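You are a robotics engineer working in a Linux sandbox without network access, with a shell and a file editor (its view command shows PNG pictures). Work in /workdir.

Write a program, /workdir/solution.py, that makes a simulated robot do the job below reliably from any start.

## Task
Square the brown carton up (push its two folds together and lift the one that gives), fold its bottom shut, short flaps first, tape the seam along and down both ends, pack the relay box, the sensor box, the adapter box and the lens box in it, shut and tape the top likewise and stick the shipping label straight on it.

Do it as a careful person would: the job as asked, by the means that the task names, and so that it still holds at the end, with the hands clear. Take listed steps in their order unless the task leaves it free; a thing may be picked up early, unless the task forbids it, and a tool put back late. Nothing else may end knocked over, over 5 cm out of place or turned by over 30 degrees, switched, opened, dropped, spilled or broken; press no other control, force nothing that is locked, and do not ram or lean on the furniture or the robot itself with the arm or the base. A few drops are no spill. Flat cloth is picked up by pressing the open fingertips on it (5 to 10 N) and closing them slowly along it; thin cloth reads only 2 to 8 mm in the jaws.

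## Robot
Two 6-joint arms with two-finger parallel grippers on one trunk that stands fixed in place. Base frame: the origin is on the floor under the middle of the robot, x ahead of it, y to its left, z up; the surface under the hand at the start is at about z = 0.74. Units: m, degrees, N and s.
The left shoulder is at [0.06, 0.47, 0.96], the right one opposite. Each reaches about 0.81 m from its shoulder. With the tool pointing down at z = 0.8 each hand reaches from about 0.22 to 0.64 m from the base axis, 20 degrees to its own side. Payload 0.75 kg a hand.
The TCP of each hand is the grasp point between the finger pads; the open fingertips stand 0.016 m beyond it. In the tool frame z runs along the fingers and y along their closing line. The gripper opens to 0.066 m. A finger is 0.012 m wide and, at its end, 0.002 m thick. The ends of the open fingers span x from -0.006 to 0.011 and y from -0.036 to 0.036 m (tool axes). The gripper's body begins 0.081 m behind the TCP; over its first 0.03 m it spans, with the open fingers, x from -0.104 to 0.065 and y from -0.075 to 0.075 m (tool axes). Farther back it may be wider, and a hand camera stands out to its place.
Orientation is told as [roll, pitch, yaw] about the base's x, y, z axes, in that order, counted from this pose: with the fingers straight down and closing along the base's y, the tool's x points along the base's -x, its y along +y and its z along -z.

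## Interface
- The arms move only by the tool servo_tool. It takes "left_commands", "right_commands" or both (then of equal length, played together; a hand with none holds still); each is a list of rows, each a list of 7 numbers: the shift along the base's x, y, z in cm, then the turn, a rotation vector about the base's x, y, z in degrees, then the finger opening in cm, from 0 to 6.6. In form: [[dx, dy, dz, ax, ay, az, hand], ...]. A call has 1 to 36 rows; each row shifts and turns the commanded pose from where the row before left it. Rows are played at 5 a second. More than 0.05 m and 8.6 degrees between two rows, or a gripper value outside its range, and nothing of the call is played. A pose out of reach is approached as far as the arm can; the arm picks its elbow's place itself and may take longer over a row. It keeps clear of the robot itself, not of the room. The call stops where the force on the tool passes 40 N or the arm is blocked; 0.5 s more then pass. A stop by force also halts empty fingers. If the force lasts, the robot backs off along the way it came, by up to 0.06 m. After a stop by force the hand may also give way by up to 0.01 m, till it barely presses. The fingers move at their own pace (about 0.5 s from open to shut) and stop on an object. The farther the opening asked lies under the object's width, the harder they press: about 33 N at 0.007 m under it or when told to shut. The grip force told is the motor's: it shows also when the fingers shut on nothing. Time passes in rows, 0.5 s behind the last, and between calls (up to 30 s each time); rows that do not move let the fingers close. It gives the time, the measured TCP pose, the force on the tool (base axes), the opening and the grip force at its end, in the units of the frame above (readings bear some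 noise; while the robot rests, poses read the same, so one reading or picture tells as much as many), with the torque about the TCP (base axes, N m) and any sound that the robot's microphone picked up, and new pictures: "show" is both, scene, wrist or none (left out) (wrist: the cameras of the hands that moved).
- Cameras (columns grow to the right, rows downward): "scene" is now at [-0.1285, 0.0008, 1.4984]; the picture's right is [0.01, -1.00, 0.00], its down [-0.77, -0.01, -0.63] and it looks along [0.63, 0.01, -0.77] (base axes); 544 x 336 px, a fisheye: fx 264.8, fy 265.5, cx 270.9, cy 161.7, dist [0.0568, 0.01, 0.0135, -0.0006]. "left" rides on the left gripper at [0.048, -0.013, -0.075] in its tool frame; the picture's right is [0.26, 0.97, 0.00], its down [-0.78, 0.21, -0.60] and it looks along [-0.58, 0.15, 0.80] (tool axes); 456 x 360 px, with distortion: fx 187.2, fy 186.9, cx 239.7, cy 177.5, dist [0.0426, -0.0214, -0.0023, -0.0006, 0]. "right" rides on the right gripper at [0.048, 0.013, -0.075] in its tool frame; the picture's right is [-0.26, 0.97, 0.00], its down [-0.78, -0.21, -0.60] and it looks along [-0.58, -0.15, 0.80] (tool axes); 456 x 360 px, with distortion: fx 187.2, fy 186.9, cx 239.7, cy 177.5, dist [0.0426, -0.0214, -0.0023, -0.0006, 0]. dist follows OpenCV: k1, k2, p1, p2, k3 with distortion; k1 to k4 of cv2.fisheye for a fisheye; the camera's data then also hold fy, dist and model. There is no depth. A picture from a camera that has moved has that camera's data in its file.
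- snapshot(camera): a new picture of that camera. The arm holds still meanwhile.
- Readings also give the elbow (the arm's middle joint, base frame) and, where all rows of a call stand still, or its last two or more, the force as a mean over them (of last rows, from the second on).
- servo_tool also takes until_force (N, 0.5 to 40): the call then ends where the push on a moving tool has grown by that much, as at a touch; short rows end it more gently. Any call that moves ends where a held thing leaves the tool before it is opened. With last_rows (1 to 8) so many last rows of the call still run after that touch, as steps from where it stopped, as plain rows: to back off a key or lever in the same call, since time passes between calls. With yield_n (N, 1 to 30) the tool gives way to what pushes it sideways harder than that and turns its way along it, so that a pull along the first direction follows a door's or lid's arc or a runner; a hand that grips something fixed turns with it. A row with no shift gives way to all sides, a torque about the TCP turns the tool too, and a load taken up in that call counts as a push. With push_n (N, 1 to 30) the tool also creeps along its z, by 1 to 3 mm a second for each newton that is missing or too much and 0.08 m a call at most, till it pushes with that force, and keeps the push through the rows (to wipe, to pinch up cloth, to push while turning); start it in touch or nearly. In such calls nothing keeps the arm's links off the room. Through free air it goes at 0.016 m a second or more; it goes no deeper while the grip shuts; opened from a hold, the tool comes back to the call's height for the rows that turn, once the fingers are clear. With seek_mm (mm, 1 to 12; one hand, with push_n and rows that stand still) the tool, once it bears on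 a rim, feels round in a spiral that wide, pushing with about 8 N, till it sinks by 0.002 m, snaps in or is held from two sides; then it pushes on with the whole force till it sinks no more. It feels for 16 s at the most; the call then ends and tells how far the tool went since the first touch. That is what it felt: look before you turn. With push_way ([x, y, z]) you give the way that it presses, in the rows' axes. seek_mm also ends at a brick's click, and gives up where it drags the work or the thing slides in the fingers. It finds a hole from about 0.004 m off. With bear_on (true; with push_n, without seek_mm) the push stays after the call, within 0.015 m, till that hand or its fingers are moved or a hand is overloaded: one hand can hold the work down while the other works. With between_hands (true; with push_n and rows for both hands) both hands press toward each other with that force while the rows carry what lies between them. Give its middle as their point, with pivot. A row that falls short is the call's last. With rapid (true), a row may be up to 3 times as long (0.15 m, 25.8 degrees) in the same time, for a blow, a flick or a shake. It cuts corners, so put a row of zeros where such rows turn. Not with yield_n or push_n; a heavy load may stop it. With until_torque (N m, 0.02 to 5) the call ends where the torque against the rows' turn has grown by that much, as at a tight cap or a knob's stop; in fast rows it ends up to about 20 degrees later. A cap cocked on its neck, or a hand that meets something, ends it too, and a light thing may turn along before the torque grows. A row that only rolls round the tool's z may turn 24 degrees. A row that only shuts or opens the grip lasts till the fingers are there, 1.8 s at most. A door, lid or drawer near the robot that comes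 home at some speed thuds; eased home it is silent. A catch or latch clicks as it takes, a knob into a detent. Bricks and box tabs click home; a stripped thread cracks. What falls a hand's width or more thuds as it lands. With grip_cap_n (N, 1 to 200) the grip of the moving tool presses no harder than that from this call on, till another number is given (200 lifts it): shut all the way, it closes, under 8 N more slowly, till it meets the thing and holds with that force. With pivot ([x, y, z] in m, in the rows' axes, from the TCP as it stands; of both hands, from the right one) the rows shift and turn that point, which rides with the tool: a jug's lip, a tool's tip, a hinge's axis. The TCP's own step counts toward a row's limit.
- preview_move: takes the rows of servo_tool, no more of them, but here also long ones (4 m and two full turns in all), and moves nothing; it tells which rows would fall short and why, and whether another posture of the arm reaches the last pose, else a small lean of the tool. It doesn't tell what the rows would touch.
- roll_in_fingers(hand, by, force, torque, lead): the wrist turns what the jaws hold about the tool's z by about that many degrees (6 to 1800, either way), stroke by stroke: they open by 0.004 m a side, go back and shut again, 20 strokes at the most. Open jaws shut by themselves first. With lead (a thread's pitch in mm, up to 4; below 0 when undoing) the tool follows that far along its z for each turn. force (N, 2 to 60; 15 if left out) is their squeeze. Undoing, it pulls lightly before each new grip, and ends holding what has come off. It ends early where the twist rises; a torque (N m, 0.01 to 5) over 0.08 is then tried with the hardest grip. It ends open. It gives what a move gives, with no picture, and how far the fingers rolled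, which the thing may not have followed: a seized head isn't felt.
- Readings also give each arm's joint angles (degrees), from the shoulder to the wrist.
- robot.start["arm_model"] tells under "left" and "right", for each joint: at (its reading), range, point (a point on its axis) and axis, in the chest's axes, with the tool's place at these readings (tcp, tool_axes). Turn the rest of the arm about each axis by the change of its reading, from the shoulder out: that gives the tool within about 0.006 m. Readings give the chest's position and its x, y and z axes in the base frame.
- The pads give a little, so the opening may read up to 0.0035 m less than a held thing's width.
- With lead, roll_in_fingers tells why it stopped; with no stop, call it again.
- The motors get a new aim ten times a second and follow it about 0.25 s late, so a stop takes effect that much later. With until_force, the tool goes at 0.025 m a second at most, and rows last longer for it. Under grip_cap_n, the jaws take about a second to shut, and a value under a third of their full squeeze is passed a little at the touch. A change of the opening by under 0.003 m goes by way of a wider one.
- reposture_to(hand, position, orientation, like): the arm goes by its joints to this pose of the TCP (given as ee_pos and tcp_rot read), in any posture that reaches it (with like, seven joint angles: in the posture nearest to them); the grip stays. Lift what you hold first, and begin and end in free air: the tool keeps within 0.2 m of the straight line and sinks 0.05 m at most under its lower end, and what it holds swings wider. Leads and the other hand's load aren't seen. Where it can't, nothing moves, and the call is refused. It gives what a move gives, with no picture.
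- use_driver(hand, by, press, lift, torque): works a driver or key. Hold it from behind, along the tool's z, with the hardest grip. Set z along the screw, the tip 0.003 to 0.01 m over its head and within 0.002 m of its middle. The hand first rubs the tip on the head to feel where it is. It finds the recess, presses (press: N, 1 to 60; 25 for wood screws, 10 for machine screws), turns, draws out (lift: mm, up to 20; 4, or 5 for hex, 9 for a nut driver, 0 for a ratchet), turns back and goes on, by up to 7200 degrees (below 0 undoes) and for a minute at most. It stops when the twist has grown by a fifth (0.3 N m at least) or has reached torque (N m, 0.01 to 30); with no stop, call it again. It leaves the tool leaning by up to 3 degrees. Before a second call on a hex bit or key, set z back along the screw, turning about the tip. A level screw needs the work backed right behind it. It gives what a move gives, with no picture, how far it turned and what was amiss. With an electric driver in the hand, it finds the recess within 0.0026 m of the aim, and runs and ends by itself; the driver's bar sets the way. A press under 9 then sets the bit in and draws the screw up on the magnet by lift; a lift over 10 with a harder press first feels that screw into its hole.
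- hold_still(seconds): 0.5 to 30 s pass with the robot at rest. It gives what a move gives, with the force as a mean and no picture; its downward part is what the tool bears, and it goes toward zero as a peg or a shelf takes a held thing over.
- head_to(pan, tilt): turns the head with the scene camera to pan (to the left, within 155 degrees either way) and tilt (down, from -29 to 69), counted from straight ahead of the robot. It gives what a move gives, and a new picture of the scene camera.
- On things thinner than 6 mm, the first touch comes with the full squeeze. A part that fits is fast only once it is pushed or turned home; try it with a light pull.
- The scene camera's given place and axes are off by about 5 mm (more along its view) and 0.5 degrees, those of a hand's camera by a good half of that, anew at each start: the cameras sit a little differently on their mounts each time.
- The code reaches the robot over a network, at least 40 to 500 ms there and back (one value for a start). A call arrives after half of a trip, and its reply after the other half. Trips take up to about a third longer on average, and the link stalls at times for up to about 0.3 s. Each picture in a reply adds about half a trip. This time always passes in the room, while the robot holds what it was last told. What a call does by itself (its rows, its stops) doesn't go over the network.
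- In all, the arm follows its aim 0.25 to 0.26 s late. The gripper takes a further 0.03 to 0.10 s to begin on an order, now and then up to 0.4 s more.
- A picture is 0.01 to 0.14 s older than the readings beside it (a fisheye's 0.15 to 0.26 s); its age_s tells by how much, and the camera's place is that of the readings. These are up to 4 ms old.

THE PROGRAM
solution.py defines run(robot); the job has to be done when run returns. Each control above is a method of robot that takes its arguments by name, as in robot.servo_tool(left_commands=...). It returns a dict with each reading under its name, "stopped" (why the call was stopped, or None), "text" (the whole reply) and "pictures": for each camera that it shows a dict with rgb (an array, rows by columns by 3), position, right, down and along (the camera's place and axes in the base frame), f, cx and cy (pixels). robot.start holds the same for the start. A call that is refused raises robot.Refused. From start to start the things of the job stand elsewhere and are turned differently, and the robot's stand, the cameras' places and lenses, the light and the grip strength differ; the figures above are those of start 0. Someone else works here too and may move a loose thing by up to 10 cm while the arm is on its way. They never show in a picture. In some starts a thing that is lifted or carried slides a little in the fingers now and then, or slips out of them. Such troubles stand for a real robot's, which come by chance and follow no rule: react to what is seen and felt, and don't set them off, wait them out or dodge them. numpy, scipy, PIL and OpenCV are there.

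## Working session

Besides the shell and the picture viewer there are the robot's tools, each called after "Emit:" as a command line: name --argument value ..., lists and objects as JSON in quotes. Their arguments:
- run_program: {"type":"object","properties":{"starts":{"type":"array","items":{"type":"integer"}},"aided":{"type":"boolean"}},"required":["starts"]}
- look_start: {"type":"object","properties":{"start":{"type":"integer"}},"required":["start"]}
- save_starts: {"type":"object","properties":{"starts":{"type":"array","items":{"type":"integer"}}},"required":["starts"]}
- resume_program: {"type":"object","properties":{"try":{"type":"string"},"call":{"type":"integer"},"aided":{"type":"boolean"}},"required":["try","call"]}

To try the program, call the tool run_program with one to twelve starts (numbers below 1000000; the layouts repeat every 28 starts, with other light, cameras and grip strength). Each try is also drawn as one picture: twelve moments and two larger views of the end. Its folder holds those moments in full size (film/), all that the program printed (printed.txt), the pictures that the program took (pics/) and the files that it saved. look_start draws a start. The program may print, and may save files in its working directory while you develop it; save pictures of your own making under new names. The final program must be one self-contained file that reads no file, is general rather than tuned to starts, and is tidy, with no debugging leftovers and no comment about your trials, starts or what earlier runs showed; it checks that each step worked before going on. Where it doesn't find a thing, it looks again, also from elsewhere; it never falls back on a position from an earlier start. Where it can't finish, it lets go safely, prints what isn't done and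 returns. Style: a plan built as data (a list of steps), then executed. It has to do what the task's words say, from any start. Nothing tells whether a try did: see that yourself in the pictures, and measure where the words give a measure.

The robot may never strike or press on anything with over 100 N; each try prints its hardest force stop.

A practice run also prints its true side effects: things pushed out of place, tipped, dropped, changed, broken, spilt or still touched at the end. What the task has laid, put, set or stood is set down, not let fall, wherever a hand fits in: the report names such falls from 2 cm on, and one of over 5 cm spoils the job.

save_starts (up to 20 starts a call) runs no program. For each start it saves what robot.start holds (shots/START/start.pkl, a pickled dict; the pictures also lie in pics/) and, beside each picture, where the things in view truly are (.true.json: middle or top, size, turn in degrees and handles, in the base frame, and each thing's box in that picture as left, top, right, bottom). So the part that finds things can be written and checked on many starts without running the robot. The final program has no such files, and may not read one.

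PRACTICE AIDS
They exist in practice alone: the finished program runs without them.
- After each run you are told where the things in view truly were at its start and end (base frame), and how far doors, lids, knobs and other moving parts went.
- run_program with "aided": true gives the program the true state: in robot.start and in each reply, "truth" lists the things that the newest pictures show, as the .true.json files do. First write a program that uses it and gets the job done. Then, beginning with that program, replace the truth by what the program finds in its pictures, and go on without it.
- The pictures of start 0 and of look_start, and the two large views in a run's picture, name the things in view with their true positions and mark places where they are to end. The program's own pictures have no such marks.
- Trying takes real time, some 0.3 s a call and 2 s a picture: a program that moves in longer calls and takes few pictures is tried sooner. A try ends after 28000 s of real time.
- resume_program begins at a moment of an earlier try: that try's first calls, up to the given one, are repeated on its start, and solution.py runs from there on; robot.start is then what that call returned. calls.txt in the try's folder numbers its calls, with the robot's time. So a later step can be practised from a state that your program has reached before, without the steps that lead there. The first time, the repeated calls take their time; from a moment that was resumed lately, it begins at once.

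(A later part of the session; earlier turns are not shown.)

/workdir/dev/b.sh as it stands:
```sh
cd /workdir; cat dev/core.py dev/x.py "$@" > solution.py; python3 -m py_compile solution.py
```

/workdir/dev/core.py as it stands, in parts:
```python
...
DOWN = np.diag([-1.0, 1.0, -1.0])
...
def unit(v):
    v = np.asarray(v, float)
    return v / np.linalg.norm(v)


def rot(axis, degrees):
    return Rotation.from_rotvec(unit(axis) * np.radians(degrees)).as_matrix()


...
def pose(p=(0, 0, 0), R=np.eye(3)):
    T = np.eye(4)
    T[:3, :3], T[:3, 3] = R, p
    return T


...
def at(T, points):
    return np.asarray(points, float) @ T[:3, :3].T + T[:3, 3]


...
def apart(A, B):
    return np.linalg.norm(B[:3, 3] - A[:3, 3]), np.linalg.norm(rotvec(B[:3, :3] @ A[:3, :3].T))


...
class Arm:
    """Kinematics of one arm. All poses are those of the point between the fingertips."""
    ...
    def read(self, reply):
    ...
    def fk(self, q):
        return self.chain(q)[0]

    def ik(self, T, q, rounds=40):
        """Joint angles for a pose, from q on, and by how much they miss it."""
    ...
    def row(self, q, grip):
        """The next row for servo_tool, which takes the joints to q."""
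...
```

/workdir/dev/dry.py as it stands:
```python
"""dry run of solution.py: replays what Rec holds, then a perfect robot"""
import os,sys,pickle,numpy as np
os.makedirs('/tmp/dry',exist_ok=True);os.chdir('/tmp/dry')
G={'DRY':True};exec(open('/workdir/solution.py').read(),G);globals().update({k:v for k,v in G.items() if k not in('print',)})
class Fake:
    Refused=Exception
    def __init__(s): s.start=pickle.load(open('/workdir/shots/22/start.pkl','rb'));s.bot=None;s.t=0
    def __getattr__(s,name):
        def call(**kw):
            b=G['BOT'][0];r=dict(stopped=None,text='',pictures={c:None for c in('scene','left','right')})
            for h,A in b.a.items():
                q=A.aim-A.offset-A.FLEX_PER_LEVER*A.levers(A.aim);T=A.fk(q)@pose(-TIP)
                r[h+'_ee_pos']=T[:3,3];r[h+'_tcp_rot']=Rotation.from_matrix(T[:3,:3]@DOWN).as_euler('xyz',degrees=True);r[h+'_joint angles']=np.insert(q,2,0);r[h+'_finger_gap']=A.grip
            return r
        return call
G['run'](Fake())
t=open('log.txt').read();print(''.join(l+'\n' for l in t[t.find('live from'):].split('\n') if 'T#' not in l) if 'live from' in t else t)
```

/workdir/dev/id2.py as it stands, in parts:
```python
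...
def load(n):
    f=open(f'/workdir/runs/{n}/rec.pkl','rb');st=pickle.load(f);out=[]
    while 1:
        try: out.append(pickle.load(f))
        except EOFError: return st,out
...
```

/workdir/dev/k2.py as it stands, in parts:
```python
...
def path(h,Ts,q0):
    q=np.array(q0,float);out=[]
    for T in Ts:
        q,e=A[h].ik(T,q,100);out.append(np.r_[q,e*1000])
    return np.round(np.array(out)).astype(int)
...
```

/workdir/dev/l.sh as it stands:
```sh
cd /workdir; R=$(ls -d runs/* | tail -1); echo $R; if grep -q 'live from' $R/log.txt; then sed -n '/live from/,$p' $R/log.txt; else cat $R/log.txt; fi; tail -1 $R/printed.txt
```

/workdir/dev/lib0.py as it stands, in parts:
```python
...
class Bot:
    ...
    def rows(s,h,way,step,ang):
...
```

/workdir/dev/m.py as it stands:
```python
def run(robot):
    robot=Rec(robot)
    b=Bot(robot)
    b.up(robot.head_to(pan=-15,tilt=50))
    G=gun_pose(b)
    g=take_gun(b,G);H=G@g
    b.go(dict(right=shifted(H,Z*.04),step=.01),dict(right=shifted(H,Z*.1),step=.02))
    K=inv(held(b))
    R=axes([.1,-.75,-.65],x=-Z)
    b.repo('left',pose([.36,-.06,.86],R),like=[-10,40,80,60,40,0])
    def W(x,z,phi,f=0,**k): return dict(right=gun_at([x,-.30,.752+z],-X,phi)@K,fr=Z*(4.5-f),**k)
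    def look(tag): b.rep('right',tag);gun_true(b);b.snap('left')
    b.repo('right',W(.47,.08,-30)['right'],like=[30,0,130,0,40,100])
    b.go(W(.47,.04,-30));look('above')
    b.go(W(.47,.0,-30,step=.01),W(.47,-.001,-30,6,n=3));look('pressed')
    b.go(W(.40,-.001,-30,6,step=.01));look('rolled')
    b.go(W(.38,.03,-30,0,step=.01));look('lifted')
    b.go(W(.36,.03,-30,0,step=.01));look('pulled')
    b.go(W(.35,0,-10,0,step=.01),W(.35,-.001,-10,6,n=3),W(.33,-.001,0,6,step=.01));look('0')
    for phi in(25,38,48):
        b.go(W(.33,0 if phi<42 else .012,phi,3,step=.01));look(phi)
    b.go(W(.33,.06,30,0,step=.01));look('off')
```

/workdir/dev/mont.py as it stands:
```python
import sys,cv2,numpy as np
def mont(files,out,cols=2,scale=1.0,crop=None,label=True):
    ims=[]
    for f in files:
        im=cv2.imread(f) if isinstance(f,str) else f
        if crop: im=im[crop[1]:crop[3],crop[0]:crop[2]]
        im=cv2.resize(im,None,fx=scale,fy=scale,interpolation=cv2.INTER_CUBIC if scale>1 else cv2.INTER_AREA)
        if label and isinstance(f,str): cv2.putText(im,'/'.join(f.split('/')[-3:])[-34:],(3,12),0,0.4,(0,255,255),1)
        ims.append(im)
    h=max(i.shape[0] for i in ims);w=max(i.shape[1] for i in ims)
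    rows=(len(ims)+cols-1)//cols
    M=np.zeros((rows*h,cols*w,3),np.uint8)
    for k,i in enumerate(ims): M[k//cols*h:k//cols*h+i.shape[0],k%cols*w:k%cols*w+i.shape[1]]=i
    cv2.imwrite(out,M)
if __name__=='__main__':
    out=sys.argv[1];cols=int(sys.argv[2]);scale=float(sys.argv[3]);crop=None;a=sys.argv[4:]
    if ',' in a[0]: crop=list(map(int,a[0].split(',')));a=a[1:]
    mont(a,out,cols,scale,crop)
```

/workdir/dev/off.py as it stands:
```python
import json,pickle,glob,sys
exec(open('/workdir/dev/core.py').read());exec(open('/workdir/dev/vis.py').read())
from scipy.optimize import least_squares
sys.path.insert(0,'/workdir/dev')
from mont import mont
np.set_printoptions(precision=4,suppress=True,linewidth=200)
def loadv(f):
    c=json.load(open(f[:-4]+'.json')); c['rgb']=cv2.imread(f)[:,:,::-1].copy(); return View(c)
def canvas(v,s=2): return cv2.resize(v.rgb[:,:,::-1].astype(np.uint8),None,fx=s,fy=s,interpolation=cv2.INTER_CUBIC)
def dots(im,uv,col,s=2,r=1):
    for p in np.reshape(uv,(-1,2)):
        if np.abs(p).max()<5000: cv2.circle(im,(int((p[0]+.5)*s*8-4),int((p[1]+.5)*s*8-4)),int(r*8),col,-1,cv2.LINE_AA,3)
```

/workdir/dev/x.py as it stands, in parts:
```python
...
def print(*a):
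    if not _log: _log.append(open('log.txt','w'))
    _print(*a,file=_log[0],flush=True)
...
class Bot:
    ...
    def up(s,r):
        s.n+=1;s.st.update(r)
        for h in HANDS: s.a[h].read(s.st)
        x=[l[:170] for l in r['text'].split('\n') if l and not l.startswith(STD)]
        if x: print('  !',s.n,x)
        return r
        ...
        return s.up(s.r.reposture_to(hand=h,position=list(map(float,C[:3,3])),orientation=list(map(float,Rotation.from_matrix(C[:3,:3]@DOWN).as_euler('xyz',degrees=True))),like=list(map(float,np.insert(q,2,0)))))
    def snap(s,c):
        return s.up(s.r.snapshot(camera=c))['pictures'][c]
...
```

Emit:
run_program --starts '[22]' --aided true

```text
start 22: the program crashed; ended at 12 s after 12 calls; force stops 0; side effects: ship gun is still touched; picture: runs/024_start22/film.png
truly, at the start (base frame, m): brown carton middle [0.41, 0.03, 0.742], turned -90.0 degrees; relay box middle [0.47, 0.22, 0.755], turned 3.0 degrees; brown carton inside top [0.365, 0.03, 0.818], turned -90.0 degrees; sensor box middle [0.335, 0.22, 0.756], turned -2.0 degrees; adapter box middle [0.605, 0.08, 0.757], turned -86.0 degrees; lens box middle [0.595, 0.21, 0.762], turned -5.0 degrees; shipping label middle [0.635, -0.115, 0.815], turned -90.0 degrees; brown carton back bottom flap middle [0.321, -0.12, 0.751], turned to 0.0 degrees (shut 90.0, open 0.0); brown carton back wall middle [0.41, -0.12, 0.751], turned to 178.0 degrees (shut 90.0, open 0.0); brown carton front bottom flap middle [0.321, 0.03, 0.742], turned to 0.0 degrees (shut 90.0, open 0.0); brown carton left bottom flap middle [0.325, 0.06, 0.748], turned to 0.0 degrees (shut 90.0, open 0.0); brown carton back top flap middle [0.499, -0.12, 0.751], turned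 to 0.0 degrees (shut 90.0, open 0.0); brown carton left wall middle [0.41, 0.06, 0.748], turned to 2.0 degrees (shut 90.0, open 0.0); brown carton front top flap middle [0.499, 0.03, 0.742], turned to 0.0 degrees (shut 90.0, open 0.0); brown carton left top flap middle [0.495, 0.06, 0.748], turned to 0.0 degrees (shut 90.0, open 0.0); red tape gun middle [0.459, -0.313, 0.769], turned 5.0 degrees
truly, at the end (base frame, m): brown carton middle [0.41, 0.03, 0.742], turned -90.0 degrees; relay box middle [0.47, 0.22, 0.755], turned 3.0 degrees; brown carton inside top [0.365, 0.03, 0.818], turned -90.0 degrees; sensor box middle [0.335, 0.22, 0.756], turned -2.0 degrees; adapter box middle [0.605, 0.08, 0.757], turned -86.0 degrees; lens box middle [0.595, 0.21, 0.762], turned -5.0 degrees; shipping label middle [0.635, -0.115, 0.815], turned -90.0 degrees; red tape gun middle [0.459, -0.31, 0.846], turned 5.0 degrees; brown carton back bottom flap middle [0.321, -0.12, 0.751], turned to 0.0 degrees (shut 90.0, open 0.0); brown carton back wall middle [0.41, -0.12, 0.751], turned to 178.0 degrees (shut 90.0, open 0.0); brown carton front bottom flap middle [0.321, 0.03, 0.742], turned to 0.0 degrees (shut 90.0, open 0.0); brown carton left bottom flap middle [0.325, 0.06, 0.748], turned to 0.0 degrees (shut 90.0, open 0.0); brown carton right wall middle [0.41, -0.15, 0.744], turned to 2.0 degrees (shut 90.0, open 0.0); brown carton left wall middle [0.41, 0.06, 0.748], turned to 2.0 degrees (shut 90.0, open 0.0); brown carton back top flap middle [0.499, -0.12, 0.751], turned to 0.0 degrees (shut 90.0, open 0.0); brown carton front top flap middle [0.499, 0.03, 0.742], turned to 0.0 degrees (shut 90.0, open 0.0)
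truly, parts that move: brown carton back bottom flap turns from 90 (shut) to 0 (open) degrees: 0 at the start, 0 to 0 on the way, 0 at the end; brown carton back wall turns from 90 (shut) to 0 (open) degrees: 178 at the start, 178 to 178 on the way, 178 at the end; brown carton front bottom flap turns from 90 (shut) to 0 (open) degrees: 0 at the start, 0 to 0 on the way, 0 at the end; brown carton left bottom flap turns from 90 (shut) to 0 (open) degrees: 0 at the start, 0 to 0 on the way, 0 at the end; brown carton back top flap turns from 90 (shut) to 0 (open) degrees: 0 at the start, 0 to 0 on the way, 0 at the end; brown carton left wall turns from 90 (shut) to 0 (open) degrees: 2 at the start, 2 to 2 on the way, 2 at the end; brown carton front top flap turns from 90 (shut) to 0 (open) degrees: 0 at the start, 0 to 0 on the way, 0 at the end; brown carton left top flap turns from 90 (shut) to 0 (open) degrees: 0 at the start, 0 to 0 on the way, 0 at the end
Traceback (most recent call last):
  File "solution.py", line 298, in run
    b.repo('right',W(.47,.08,-30)['right'],like=[30,0,130,0,40,100])
    ~~~~~~^^^^^^^^^^^^^^^^^^^^^^^^^^^^^^^^^^^^^^^^^^^^^^^^^^^^^^^^^^
  File "solution.py", line 220, in repo
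    return s.up(s.r.reposture_to(hand=h,position=list(map(float,C[:3,3])),orientation=list(map(float,Rotation.from_matrix(C[:3,:3]@DOWN).as_euler('xyz',degrees=True))),like=list(map(float,np.insert(q,2,0)))))
                ~~~~~~~~~~~~~~~~^^^^^^^^^^^^^^^^^^^^^^^^^^^^^^^^^^^^^^^^^^^^^^^^^^^^^^^^^^^^^^^^^^^^^^^^^^^^^^^^^^^^^^^^^^^^^^^^^^^^^^^^^^^^^^^^^^^^^^^^^^^^^^^^^^^^^^^^^^^^^^^^^^^^^^^^^^^^^^^^^^^^^^^^^^^^^^^
  File "solution.py", line 259, in call
    else: r=dict(getattr(s._r,name)(**kw))
                 ~~~~~~~~~~~~~~~~~~^^^^^^
Refused: it found no way there; nothing moved
```

```bash
cd /workdir && python3 - <<'E'
s=open('dev/x.py').read()
s=s.replace("    def snap(s,c):","""    def swing(s,h,T,like=None,f=(0,0,0),rate=5):
        A=s.a[h];q,e=A.ik(T,A.aim if like is None else np.array(like,float),100);q0=A.aim.copy()
        if e>.002: print('  IK swing',h,e,np.round(q))
        n=int(np.ceil(np.abs(q-q0).max()/rate/2))+1
        while max(max(d/.035,a/6.5) for d,a in[apart(A.fk(q0+(q-q0)*k/n),A.fk(q0+(q-q0)*(k+1)/n)) for k in range(n)])>1: n+=1
        A.push=np.array(f,float);rows=[A.row(q0+(q-q0)*k/n,A.grip) for k in range(1,n+1)];s.goal[h]=T
        for i in range(0,n,36): r=s.up(s.r.servo_tool(**{h+'_commands':rows[i:i+36]}))
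        return r
    def snap(s,c):""")
open('dev/x.py','w').write(s)
E
sed -i "s/b.repo('right',W(.47,.08,-30)\['right'\],like=\[30,0,130,0,40,100\])/b.swing('right',W(.47,.08,-30)['right'],like=[30,0,130,0,40,100],f=Z*4.5);b.rep('right')/" dev/m.py; sh dev/b.sh dev/p4.py dev/m.py; python3 dev/dry.py | grep -v 'gun c' | head -5
```

```text
   T#2 red tape gun:[0.459, -0.313, 0.769] y5 t0
 #4 r 397,-337,753 d -0.0,-0.0,-0.0 r 0.0,0.0,0.0 F 0,1,0 gap 50.0 q 33,26,147,32,-38,-6 dq 0.0,0.0,-0.0,-0.0,0.0,0.0
 #6 r 397,-337,753 d -0.0,-0.0,-0.0 r 0.0,0.0,0.0 F 0,1,0 gap 0.0 q 33,26,147,32,-38,-6 dq 0.0,0.0,-0.0,-0.0,0.0,0.0
 #12 r 394,-284,1025 d -0.0,-0.0,-0.0 r -0.0,-0.0,0.0 F 0,1,0 gap 0.0 q 17,-18,123,31,42,82 dq 0.0,0.0,-0.0,0.0,-0.0,0.0
above #13 r 394,-284,985 d -0.0,-0.0,-0.0 r -0.0,0.0,-0.0 F 0,1,0 gap 0.0 q 17,-15,129,37,35,75 dq 0.0,0.0,-0.0,0.0,-0.0,0.0
```

Emit:
run_program --starts '[22]' --aided true

```text
start 22: the program ran to its end; ended at 37 s after 42 calls; force stops 0; side effects: ship gun is still touched; picture: runs/025_start22/film.png
truly, at the start (base frame, m): brown carton middle [0.41, 0.03, 0.742], turned -90.0 degrees; relay box middle [0.47, 0.22, 0.755], turned 3.0 degrees; brown carton inside top [0.365, 0.03, 0.818], turned -90.0 degrees; sensor box middle [0.335, 0.22, 0.756], turned -2.0 degrees; adapter box middle [0.605, 0.08, 0.757], turned -86.0 degrees; lens box middle [0.595, 0.21, 0.762], turned -5.0 degrees; shipping label middle [0.635, -0.115, 0.815], turned -90.0 degrees; brown carton back bottom flap middle [0.321, -0.12, 0.751], turned to 0.0 degrees (shut 90.0, open 0.0); brown carton back wall middle [0.41, -0.12, 0.751], turned to 178.0 degrees (shut 90.0, open 0.0); brown carton front bottom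 flap middle [0.321, 0.03, 0.742], turned to 0.0 degrees (shut 90.0, open 0.0); brown carton left bottom flap middle [0.325, 0.06, 0.748], turned to 0.0 degrees (shut 90.0, open 0.0); brown carton back top flap middle [0.499, -0.12, 0.751], turned to 0.0 degrees (shut 90.0, open 0.0); brown carton left wall middle [0.41, 0.06, 0.748], turned to 2.0 degrees (shut 90.0, open 0.0); brown carton front top flap middle [0.499, 0.03, 0.742], turned to 0.0 degrees (shut 90.0, open 0.0); brown carton left top flap middle [0.495, 0.06, 0.748], turned to 0.0 degrees (shut 90.0, open 0.0); red tape gun middle [0.459, -0.313, 0.769], turned 5.0 degrees
truly, at the end (base frame, m): relay box middle [0.47, 0.22, 0.755], turned 3.0 degrees; sensor box middle [0.335, 0.22, 0.756], turned -2.0 degrees; adapter box middle [0.605, 0.08, 0.757], turned -86.0 degrees; shipping label middle [0.635, -0.115, 0.815], turned -90.0 degrees; red tape gun middle [0.444, -0.293, 0.911], turned -180.0 degrees; brown carton back bottom flap middle [0.321, -0.12, 0.751], turned to 0.0 degrees (shut 90.0, open 0.0); brown carton back wall middle [0.41, -0.12, 0.751], turned to 178.0 degrees (shut 90.0, open 0.0); brown carton front bottom flap middle [0.321, 0.03, 0.742], turned to 0.0 degrees (shut 90.0, open 0.0); brown carton left bottom flap middle [0.325, 0.06, 0.748], turned to 0.0 degrees (shut 90.0, open 0.0); brown carton right wall middle [0.41, -0.15, 0.744], turned to 2.0 degrees (shut 90.0, open 0.0); brown carton left wall middle [0.41, 0.06, 0.748], turned to 2.0 degrees (shut 90.0, open 0.0); brown carton back top flap middle [0.499, -0.12, 0.751], turned to 0.0 degrees (shut 90.0, open 0.0); brown carton front top flap middle [0.499, 0.03, 0.742], turned to 0.0 degrees (shut 90.0, open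 0.0); brown carton right top flap middle [0.495, -0.15, 0.744], turned to -0.0 degrees (shut 90.0, open 0.0); brown carton left top flap middle [0.495, 0.06, 0.748], turned to 0.0 degrees (shut 90.0, open 0.0); power adapter middle [0.59, -0.428, 0.756], turned -93.0 degrees
truly, parts that move: brown carton back bottom flap turns from 90 (shut) to 0 (open) degrees: 0 at the start, 0 to 0 on the way, 0 at the end; brown carton back wall turns from 90 (shut) to 0 (open) degrees: 178 at the start, 178 to 178 on the way, 178 at the end; brown carton front bottom flap turns from 90 (shut) to 0 (open) degrees: 0 at the start, 0 to 0 on the way, 0 at the end; brown carton left bottom flap turns from 90 (shut) to 0 (open) degrees: 0 at the start, 0 to 0 on the way, 0 at the end; brown carton back top flap turns from 90 (shut) to 0 (open) degrees: 0 at the start, 0 to 0 on the way, 0 at the end; brown carton left wall turns from 90 (shut) to 0 (open) degrees: 2 at the start, 2 to 2 on the way, 2 at the end; brown carton front top flap turns from 90 (shut) to 0 (open) degrees: 0 at the start, 0 to 0 on the way, 0 at the end; brown carton left top flap turns from 90 (shut) to 0 (open) degrees: 0 at the start, 0 to 0 on the way, 0 at the end
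```

```bash
cd /workdir; sh dev/l.sh; python3 dev/mont.py view/a.png 3 1.3 $(ls runs/025_start22/pics/*left.png | tail -10) $(ls runs/025_start22/pics/*scene.png | tail -2)
```

```text
runs/025_start22
   T#2 red tape gun:[0.459, -0.313, 0.769] y5 t0
 #4 r 398,-337,753 d 0.7,0.1,0.0 r 0.2,0.1,-0.0 F -4,-4,9 gap 49.9 q 32,26,147,31,-38,-5 dq 0.2,0.0,0.1,0.3,-0.2,-0.2
 #6 r 399,-337,752 d 1.2,-0.2,-0.8 r 0.2,-0.1,-0.2 F -5,-5,5 gap 21.8 q 32,26,147,32,-39,-5 dq 0.1,-0.3,0.2,0.3,0.3,-0.4
 gun c [-55.8  20.1  32.4] h [ 10.3   2.8 -34.1] tilt 0 yaw 4.0 [0.459, -0.312, 0.769] gap 21.8
held gamma 60.5 [-0.1146 -0.031   0.168 ]
 #12 r 397,-283,1024 d 1.3,0.2,0.7 r 0.2,-0.0,-0.3 F 2,2,-13 gap 21.8 q 18,-18,123,30,42,83 dq 0.0,-0.1,0.2,-0.0,0.1,-0.3
above #13 r 395,-284,986 d -0.4,-1.6,2.7 r 0.1,0.1,-0.4 F 0,-1,3 gap 21.8 q 18,-15,129,35,35,77 dq 0.2,0.5,0.1,0.4,-0.4,-0.7
 gun c [-37.6  19.5  45.6] h [  8.3   3.1 -36.1] tilt 91 yaw 1.0 [0.441, -0.295, 0.945] gap 21.8
pressed #16 r 395,-284,941 d -0.2,-0.8,-1.0 r 0.0,-0.1,0.1 F -3,2,4 gap 21.8 q 18,-11,134,46,28,64 dq 0.2,-0.1,-0.2,-0.6,0.1,0.8
 gun c [-37.8  19.   45.6] h [  7.6   2.8 -36.4] tilt 91 yaw 1.0 [0.441, -0.294, 0.9] gap 21.8
rolled #19 r 326,-284,940 d 0.6,-0.7,-2.2 r -0.5,-0.4,0.3 F 11,3,0 gap 21.8 q 25,-24,145,39,25,75 dq -0.0,-0.3,-0.2,-0.1,0.5,0.8
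 gun c [-37.5  20.2  45.5] h [  7.6   2.2 -36.9] tilt 90 yaw 0.0 [0.373, -0.294, 0.9] gap 21.8
lifted #22 r 307,-284,975 d 1.4,-0.6,1.8 r 0.1,0.4,-0.5 F 4,2,-13 gap 21.8 q 27,-32,143,27,32,92 dq 0.3,-0.1,0.5,0.2,-0.6,-0.7
 gun c [-37.3  19.2  45.3] h [  8.5   2.2 -36.4] tilt 91 yaw 1.0 [0.352, -0.294, 0.934] gap 21.8
pulled #25 r 286,-283,974 d 0.7,-0.5,1.2 r 0.2,0.2,-0.4 F 11,6,-4 gap 21.8 q 31,-36,146,22,32,98 dq 0.2,0.0,0.2,-0.0,-0.2,-0.3
 gun c [-37.7  18.4  45.3] h [  7.4   1.8 -36.8] tilt 91 yaw 1.0 [0.331, -0.294, 0.933] gap 21.8
0 #28 r 359,-285,950 d -1.8,-2.2,-3.3 r -0.6,0.2,0.2 F -11,-2,-6 gap 21.8 q 15,-4,119,32,62,90 dq 0.0,-0.0,-0.4,0.5,0.1,0.1
 gun c [-37.3  18.   44.9] h [  7.7   2.6 -36.4] tilt 90 yaw -163.0 [0.377, -0.296, 0.893] gap 21.8
25 #31 r 444,-285,919 d 0.1,-2.0,-3.8 r -0.5,-0.3,0.1 F -17,-2,-6 gap 21.8 q 10,27,85,33,88,99 dq 0.0,-0.1,-0.4,0.6,0.6,0.2
 gun c [-37.6  17.9  45. ] h [  8.6   1.2 -36.4] tilt 89 yaw -179.0 [0.436, -0.296, 0.859] gap 21.8
38 #34 r 480,-283,890 d 1.2,-0.1,-3.0 r -0.2,-0.3,0.0 F -21,-2,-3 gap 21.8 q 8,45,63,35,103,107 dq -0.1,-0.3,0.1,0.3,0.4,0.2
 gun c [-37.9  17.8  45.1] h [  9.    0.6 -36.6] tilt 90 yaw -180.0 [0.459, -0.294, 0.833] gap 21.8
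48 #37 r 503,-284,878 d 1.8,-0.8,1.0 r -0.0,-0.5,0.0 F -26,-3,1 gap 21.8 q 8,60,40,40,117,117 dq 0.1,-0.1,0.6,0.2,-0.0,0.1
 gun c [-37.4  17.   45.3] h [  8.5  -0.5 -36.1] tilt 90 yaw -180.0 [0.472, -0.294, 0.826] gap 21.8
off #40 r 458,-283,970 d -0.3,-0.2,-2.3 r 0.0,-0.1,0.3 F 22,3,-4 gap 21.8 q 9,30,71,34,102,107 dq -0.0,-0.1,-0.3,0.1,0.2,0.5
 gun c [-37.   17.3  45.5] h [  9.1   0.1 -36.4] tilt 90 yaw -180.0 [0.444, -0.293, 0.911] gap 21.8
```

View /workdir/view/a.png

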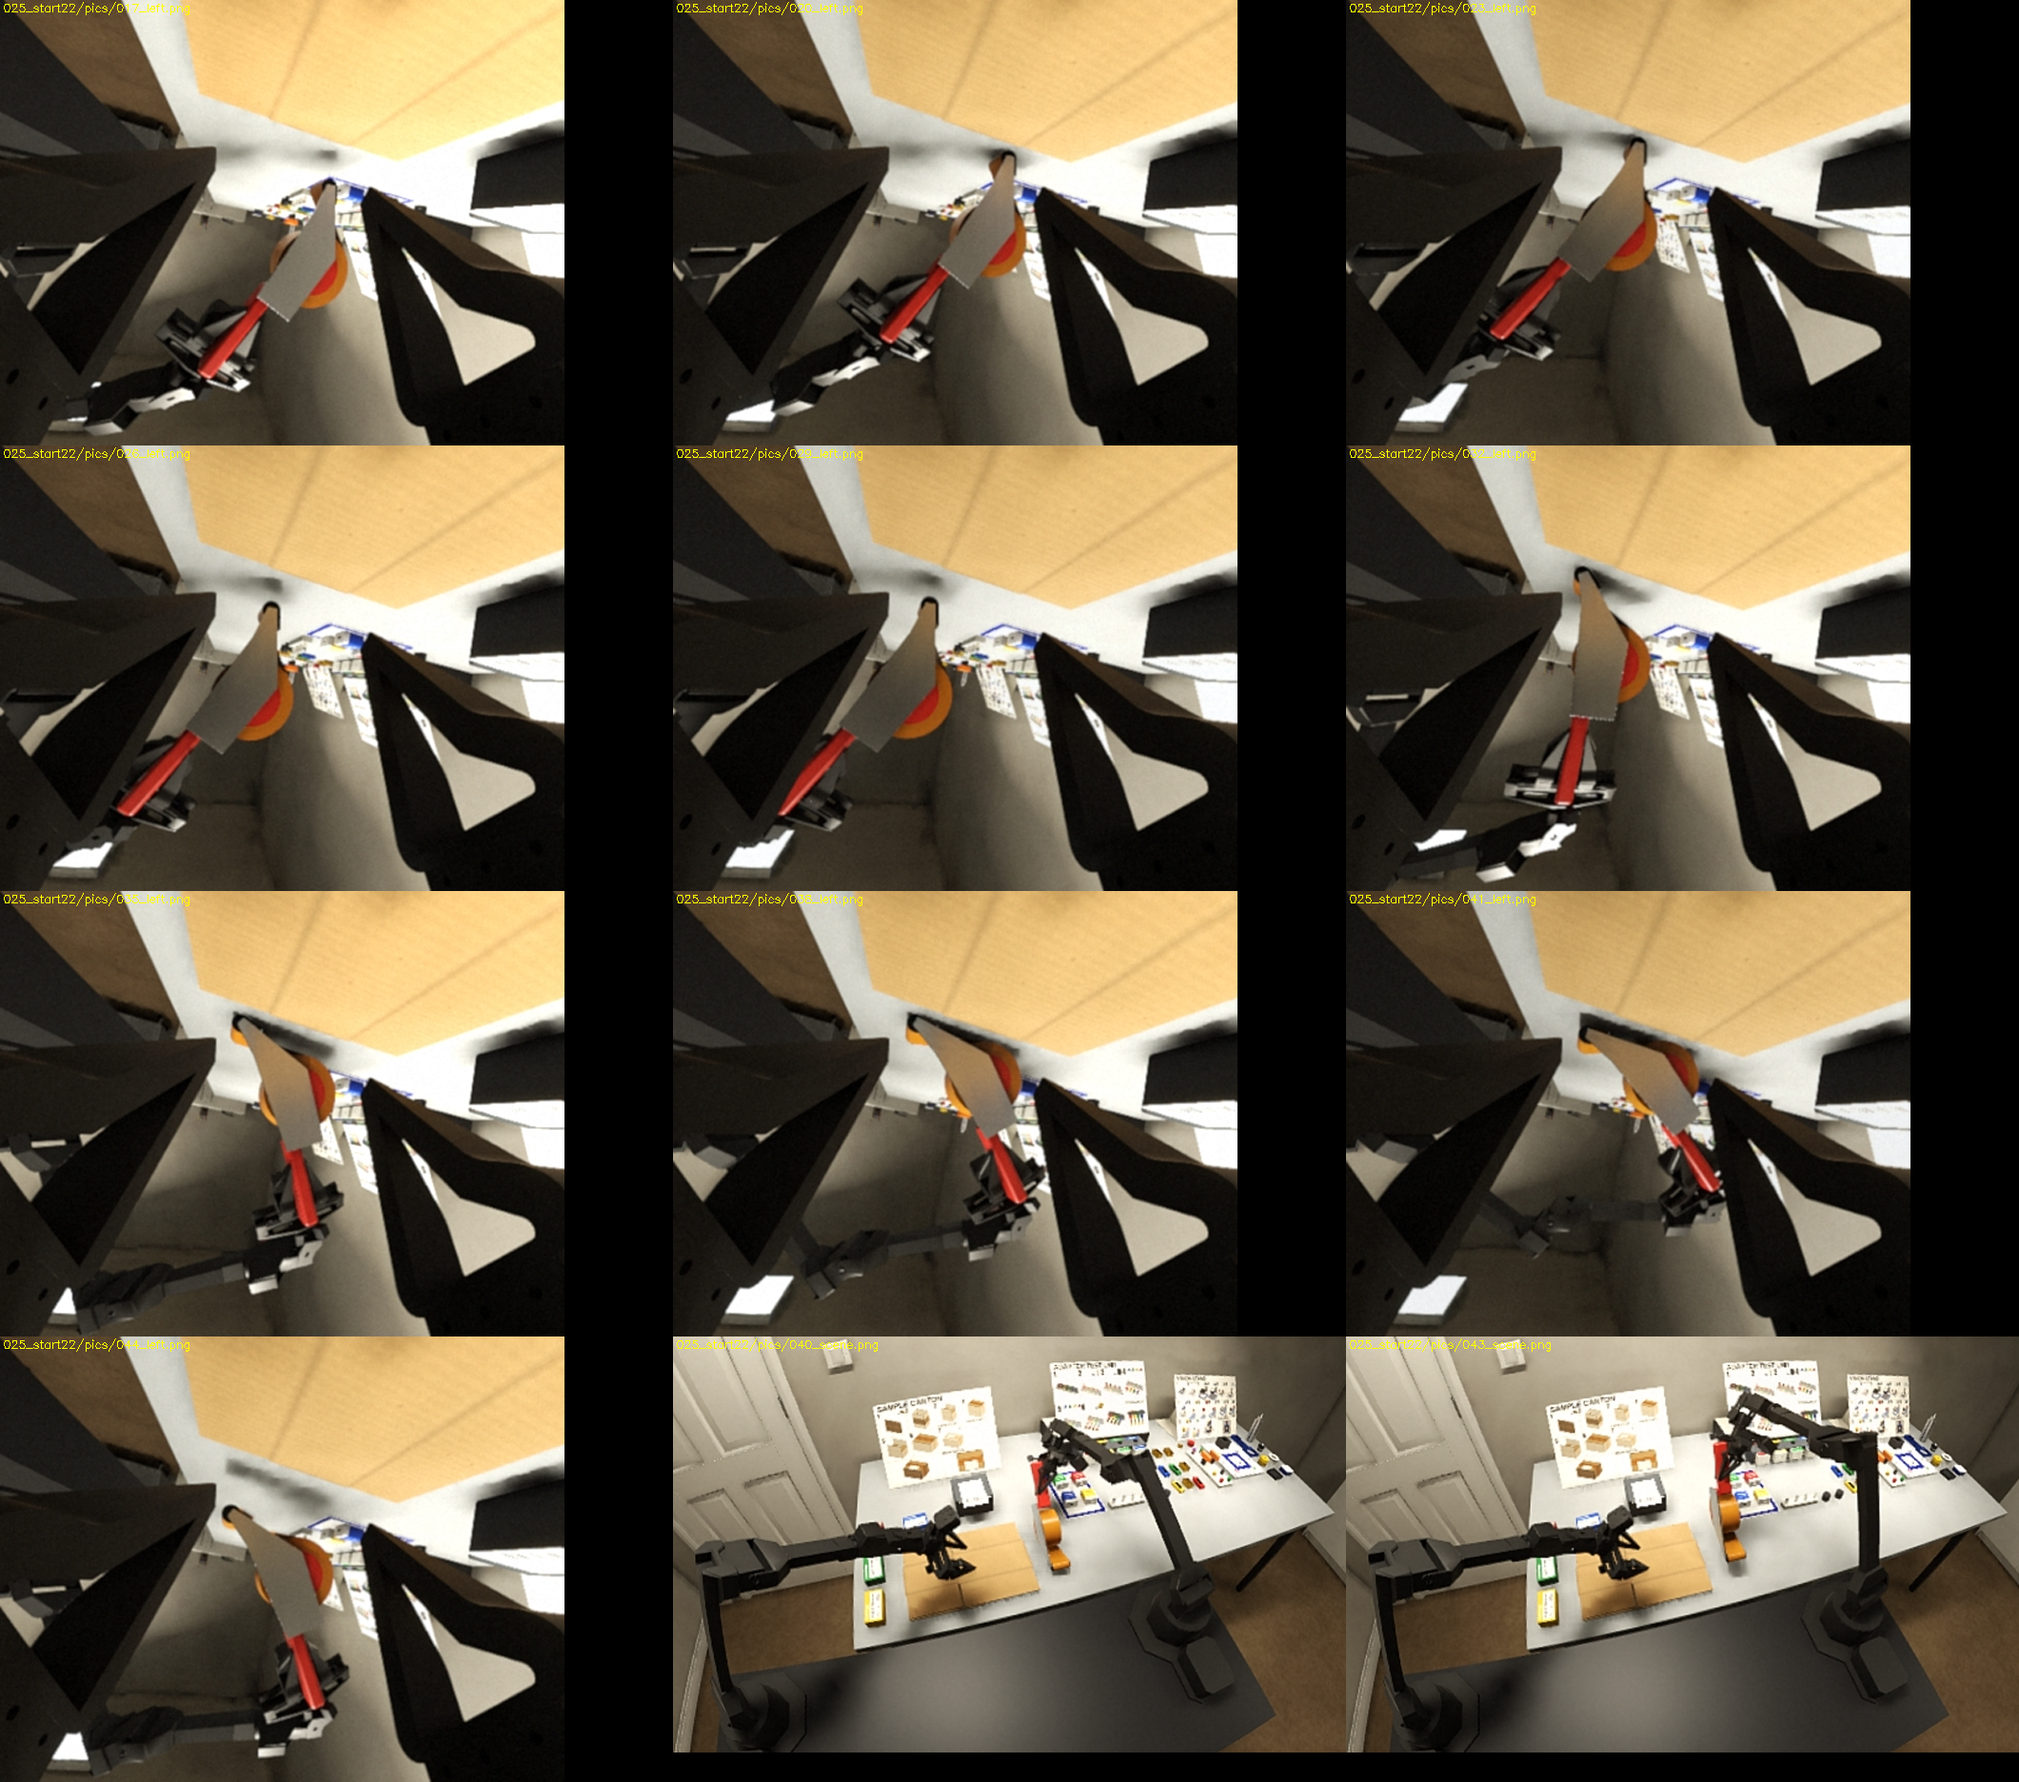

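```bash
cd /workdir; python3 - <<'E'
import cv2,numpy as np,sys
sys.path.insert(0,'dev')
from mont import mont
P='runs/025_start22/pics/'
def g(f,cx,cy,w,s=400,gam=.8,flip=True):
    im=cv2.imread(P+f)[cy-w//2:cy+w//2,cx-w//2:cx+w//2];im=(255*(im/255.)**gam).astype(np.uint8);im=cv2.resize(im,(s,s),interpolation=cv2.INTER_CUBIC);return im[::-1,::-1].copy() if flip else im
mont([g('017_left.png',265,155,60),g('020_left.png',268,135,60),g('023_left.png',235,125,60),g('026_left.png',218,140,60),g('032_left.png',192,110,60),g('035_left.png',200,115,60),g('041_left.png',200,120,60),g('044_left.png',190,143,60)]+[g(f,305,160,90,flip=False) for f in('031_scene.png','034_scene.png','040_scene.png','043_scene.png')],'view/a.png',4)
E
```

```text
(no output)
```

View /workdir/view/a.png

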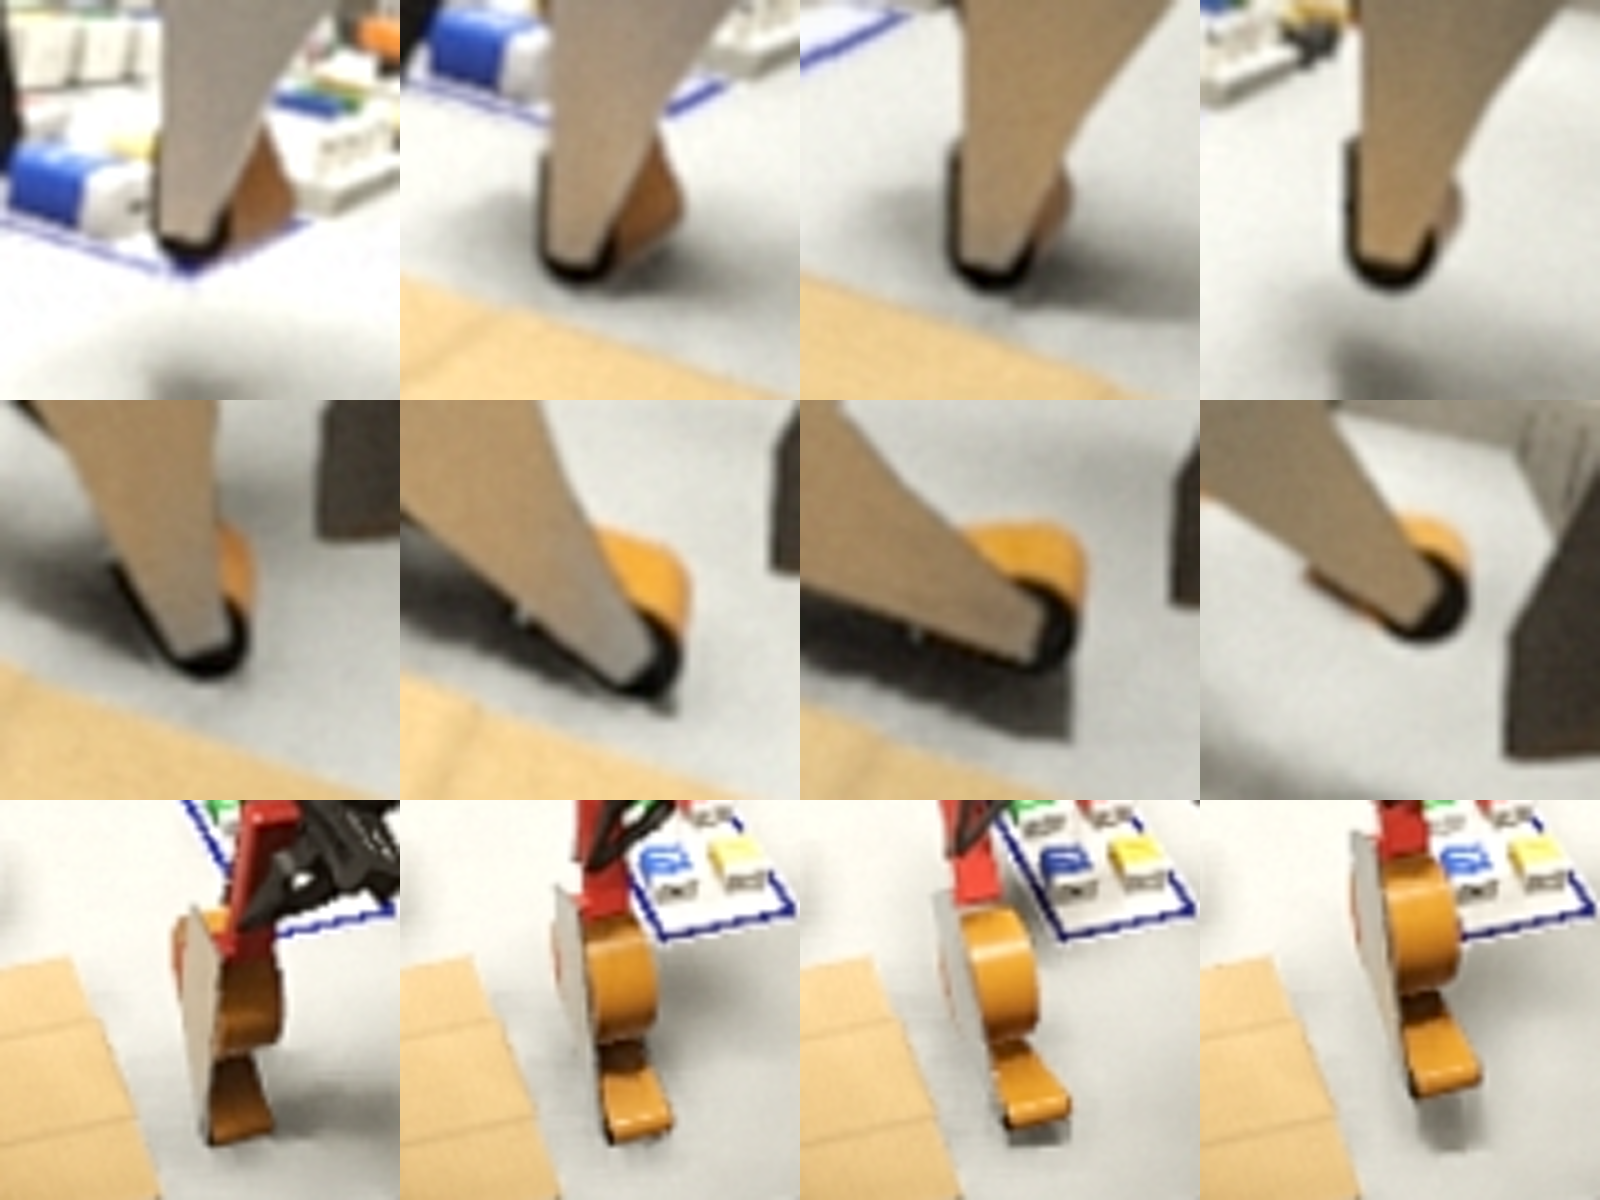

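```bash
cd /workdir && cat > dev/k3.py <<'E'
exec(open('/workdir/dev/off.py').read())
st=pickle.load(open('shots/22/start.pkl','rb'));A=Arm('right',st)
K=pose([-.205,.031,-.016],rot(Y,-60)@DOWN)
def gun_at(p,t,phi):
    t=unit(t);f=np.radians(phi);x=-(Z*np.cos(f)-t*np.sin(f));y=-t*np.cos(f)-Z*np.sin(f)
    return pose(p,np.column_stack([x,y,np.cross(x,y)]))
LR=[(-.12,-.04,-15),(-.12,.012,-20),(0,.012,-25),(.12,.012,-30),(.12,-.04,-45),(.12,-.06,-30)]
RL=[(-.12,-.04,25),(-.12,.012,25),(0,.012,28),(.12,.012,28),(.155,-.032,14)]
for name,K_,sg in(('LR',LR,-1),('RL',RL,1)):
  for c in((.36,-.05),(.36,-.10),(.40,-.10),(.36,-.13)):
    for yaw in(10,0,-15,-30,-45):
        t=rot(Z,yaw)@Y*sg;o=[]
        for z in(.916,.848):
            W=[at(gun_at(np.r_[c,z]+t*s+Z*h,t,phi)@K,[0,0,-.216]) for s,h,phi in K_]
            d=[np.linalg.norm(w-[.06,-.47,.96]) for w in W];o.append(f'{min(d):.2f}..{max(d):.3f}')
        print(name,c,yaw,*o,end=' | ')
    print()
E
python3 dev/k3.py
```

```text
LR (0.36, -0.05) 10 0.51..0.689 0.48..0.660 | LR (0.36, -0.05) 0 0.45..0.682 0.42..0.654 | LR (0.36, -0.05) -15 0.36..0.670 0.33..0.642 | LR (0.36, -0.05) -30 0.29..0.654 0.25..0.626 | LR (0.36, -0.05) -45 0.25..0.635 0.20..0.605 | 
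LR (0.36, -0.1) 10 0.50..0.657 0.48..0.624 | LR (0.36, -0.1) 0 0.45..0.650 0.42..0.620 | LR (0.36, -0.1) -15 0.36..0.638 0.33..0.609 | LR (0.36, -0.1) -30 0.29..0.623 0.24..0.593 | LR (0.36, -0.1) -45 0.24..0.605 0.18..0.574 | 
LR (0.4, -0.1) 10 0.54..0.681 0.52..0.649 | LR (0.4, -0.1) 0 0.48..0.675 0.46..0.646 | LR (0.4, -0.1) -15 0.40..0.664 0.36..0.636 | LR (0.4, -0.1) -30 0.32..0.650 0.27..0.621 | LR (0.4, -0.1) -45 0.26..0.632 0.21..0.603 | 
LR (0.36, -0.13) 10 0.50..0.639 0.48..0.605 | LR (0.36, -0.13) 0 0.45..0.633 0.42..0.600 | LR (0.36, -0.13) -15 0.37..0.620 0.33..0.590 | LR (0.36, -0.13) -30 0.29..0.606 0.24..0.575 | LR (0.36, -0.13) -45 0.24..0.589 0.18..0.557 | 
RL (0.36, -0.05) 10 0.38..0.564 0.34..0.531 | RL (0.36, -0.05) 0 0.35..0.578 0.30..0.546 | RL (0.36, -0.05) -15 0.32..0.600 0.27..0.569 | RL (0.36, -0.05) -30 0.33..0.621 0.28..0.592 | RL (0.36, -0.05) -45 0.37..0.640 0.32..0.612 | 
RL (0.36, -0.1) 10 0.37..0.526 0.33..0.491 | RL (0.36, -0.1) 0 0.34..0.540 0.29..0.506 | RL (0.36, -0.1) -15 0.30..0.561 0.25..0.528 | RL (0.36, -0.1) -30 0.30..0.582 0.25..0.551 | RL (0.36, -0.1) -45 0.34..0.602 0.29..0.571 | 
RL (0.4, -0.1) 10 0.40..0.543 0.36..0.509 | RL (0.4, -0.1) 0 0.36..0.557 0.32..0.523 | RL (0.4, -0.1) -15 0.32..0.578 0.27..0.546 | RL (0.4, -0.1) -30 0.31..0.599 0.26..0.569 | RL (0.4, -0.1) -45 0.34..0.620 0.29..0.590 | 
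RL (0.36, -0.13) 10 0.37..0.505 0.33..0.468 | RL (0.36, -0.13) 0 0.33..0.518 0.28..0.482 | RL (0.36, -0.13) -15 0.30..0.539 0.24..0.505 | RL (0.36, -0.13) -30 0.29..0.560 0.23..0.527 | RL (0.36, -0.13) -45 0.32..0.579 0.26..0.548 | 
```

```bash
cd /workdir && cat >> dev/k3.py <<'E'
print()
RL=[(-.14,-.04,25),(-.12,-.04,25),(-.12,.012,25),(0,.012,28),(.12,.012,28),(.155,-.032,14),(.155,-.032,25)]
for z in(.916,.848):
 for like in([40,0,120,0,60,-120],[40,0,120,0,60,120],[40,0,120,-120,-60,20],[40,0,120,120,-60,20]):
    q=np.array(like,float);t=rot(Z,12)@Y;o=[]
    for s,h,phi in RL:
        q,e=A.ik(gun_at(np.r_[.37,-.04,z]+t*s+Z*h,t,phi)@K,q,100);o.append(' '.join(f'{v:.0f}' for v in q)+('!' if e>.001 else ''))
    print(z,' | '.join(o))
E
python3 dev/k3.py | tail -8
```

```text
0.916 16 -11 110 25 50 -174! | 20 -10 110 23 48 -174! | 20 -11 100 20 57 -171 | 38 -5 96 11 50 -151 | 54 8 80 -2 52 -130 | 64 28 50 -16 73 -123 | 59 15 76 -9 51 -123
0.916 16 -11 110 25 50 174! | 20 -10 110 23 48 174! | 20 -11 100 20 57 174! | 38 -5 96 11 50 174! | 54 8 81 -2 51 174! | 64 28 51 -16 72 174! | 59 15 77 -8 50 174!
0.916 16 -11 110 -155 -50 -0 | 20 -10 110 -157 -48 4 | 20 -11 100 -160 -57 9 | 38 -5 96 -169 -50 29 | 54 8 80 -174 -52 50! | 64 28 48 -174 -76 56! | 59 15 75 -174 -52 56!
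0.916 16 -11 106 174 -54 2! | 20 -10 106 174 -52 6! | 20 -11 97 174 -61 10! | 38 -5 95 174 -51 30! | 54 8 80 174 -52 50! | 64 28 50 164 -73 57 | 59 15 76 171 -51 57
0.848 16 -7 120 32 38 -174! | 20 -7 119 30 36 -174! | 20 -10 112 24 45 -174! | 38 -4 108 14 37 -155 | 54 9 92 -3 39 -129 | 64 27 66 -18 59 -119 | 59 17 87 -11 39 -120
0.848 16 -7 120 32 38 171 | 20 -7 119 30 36 174! | 20 -10 112 24 45 174! | 38 -4 108 14 37 174! | 54 9 92 -2 39 174! | 64 27 66 -18 59 174! | 59 17 87 -10 38 174!
0.848 16 -7 120 -148 -38 -9 | 20 -7 119 -150 -36 -4 | 20 -10 112 -156 -45 3 | 38 -3 108 -166 -37 25 | 54 9 92 -174 -39 51! | 64 27 63 -174 -62 60! | 59 17 86 -174 -40 59!
0.848 16 -7 115 174 -42 -6! | 20 -7 115 174 -40 -1! | 20 -10 108 174 -49 5! | 38 -4 106 174 -39 26! | 54 9 92 174 -39 51! | 64 27 66 162 -59 61 | 59 17 87 169 -39 60
```

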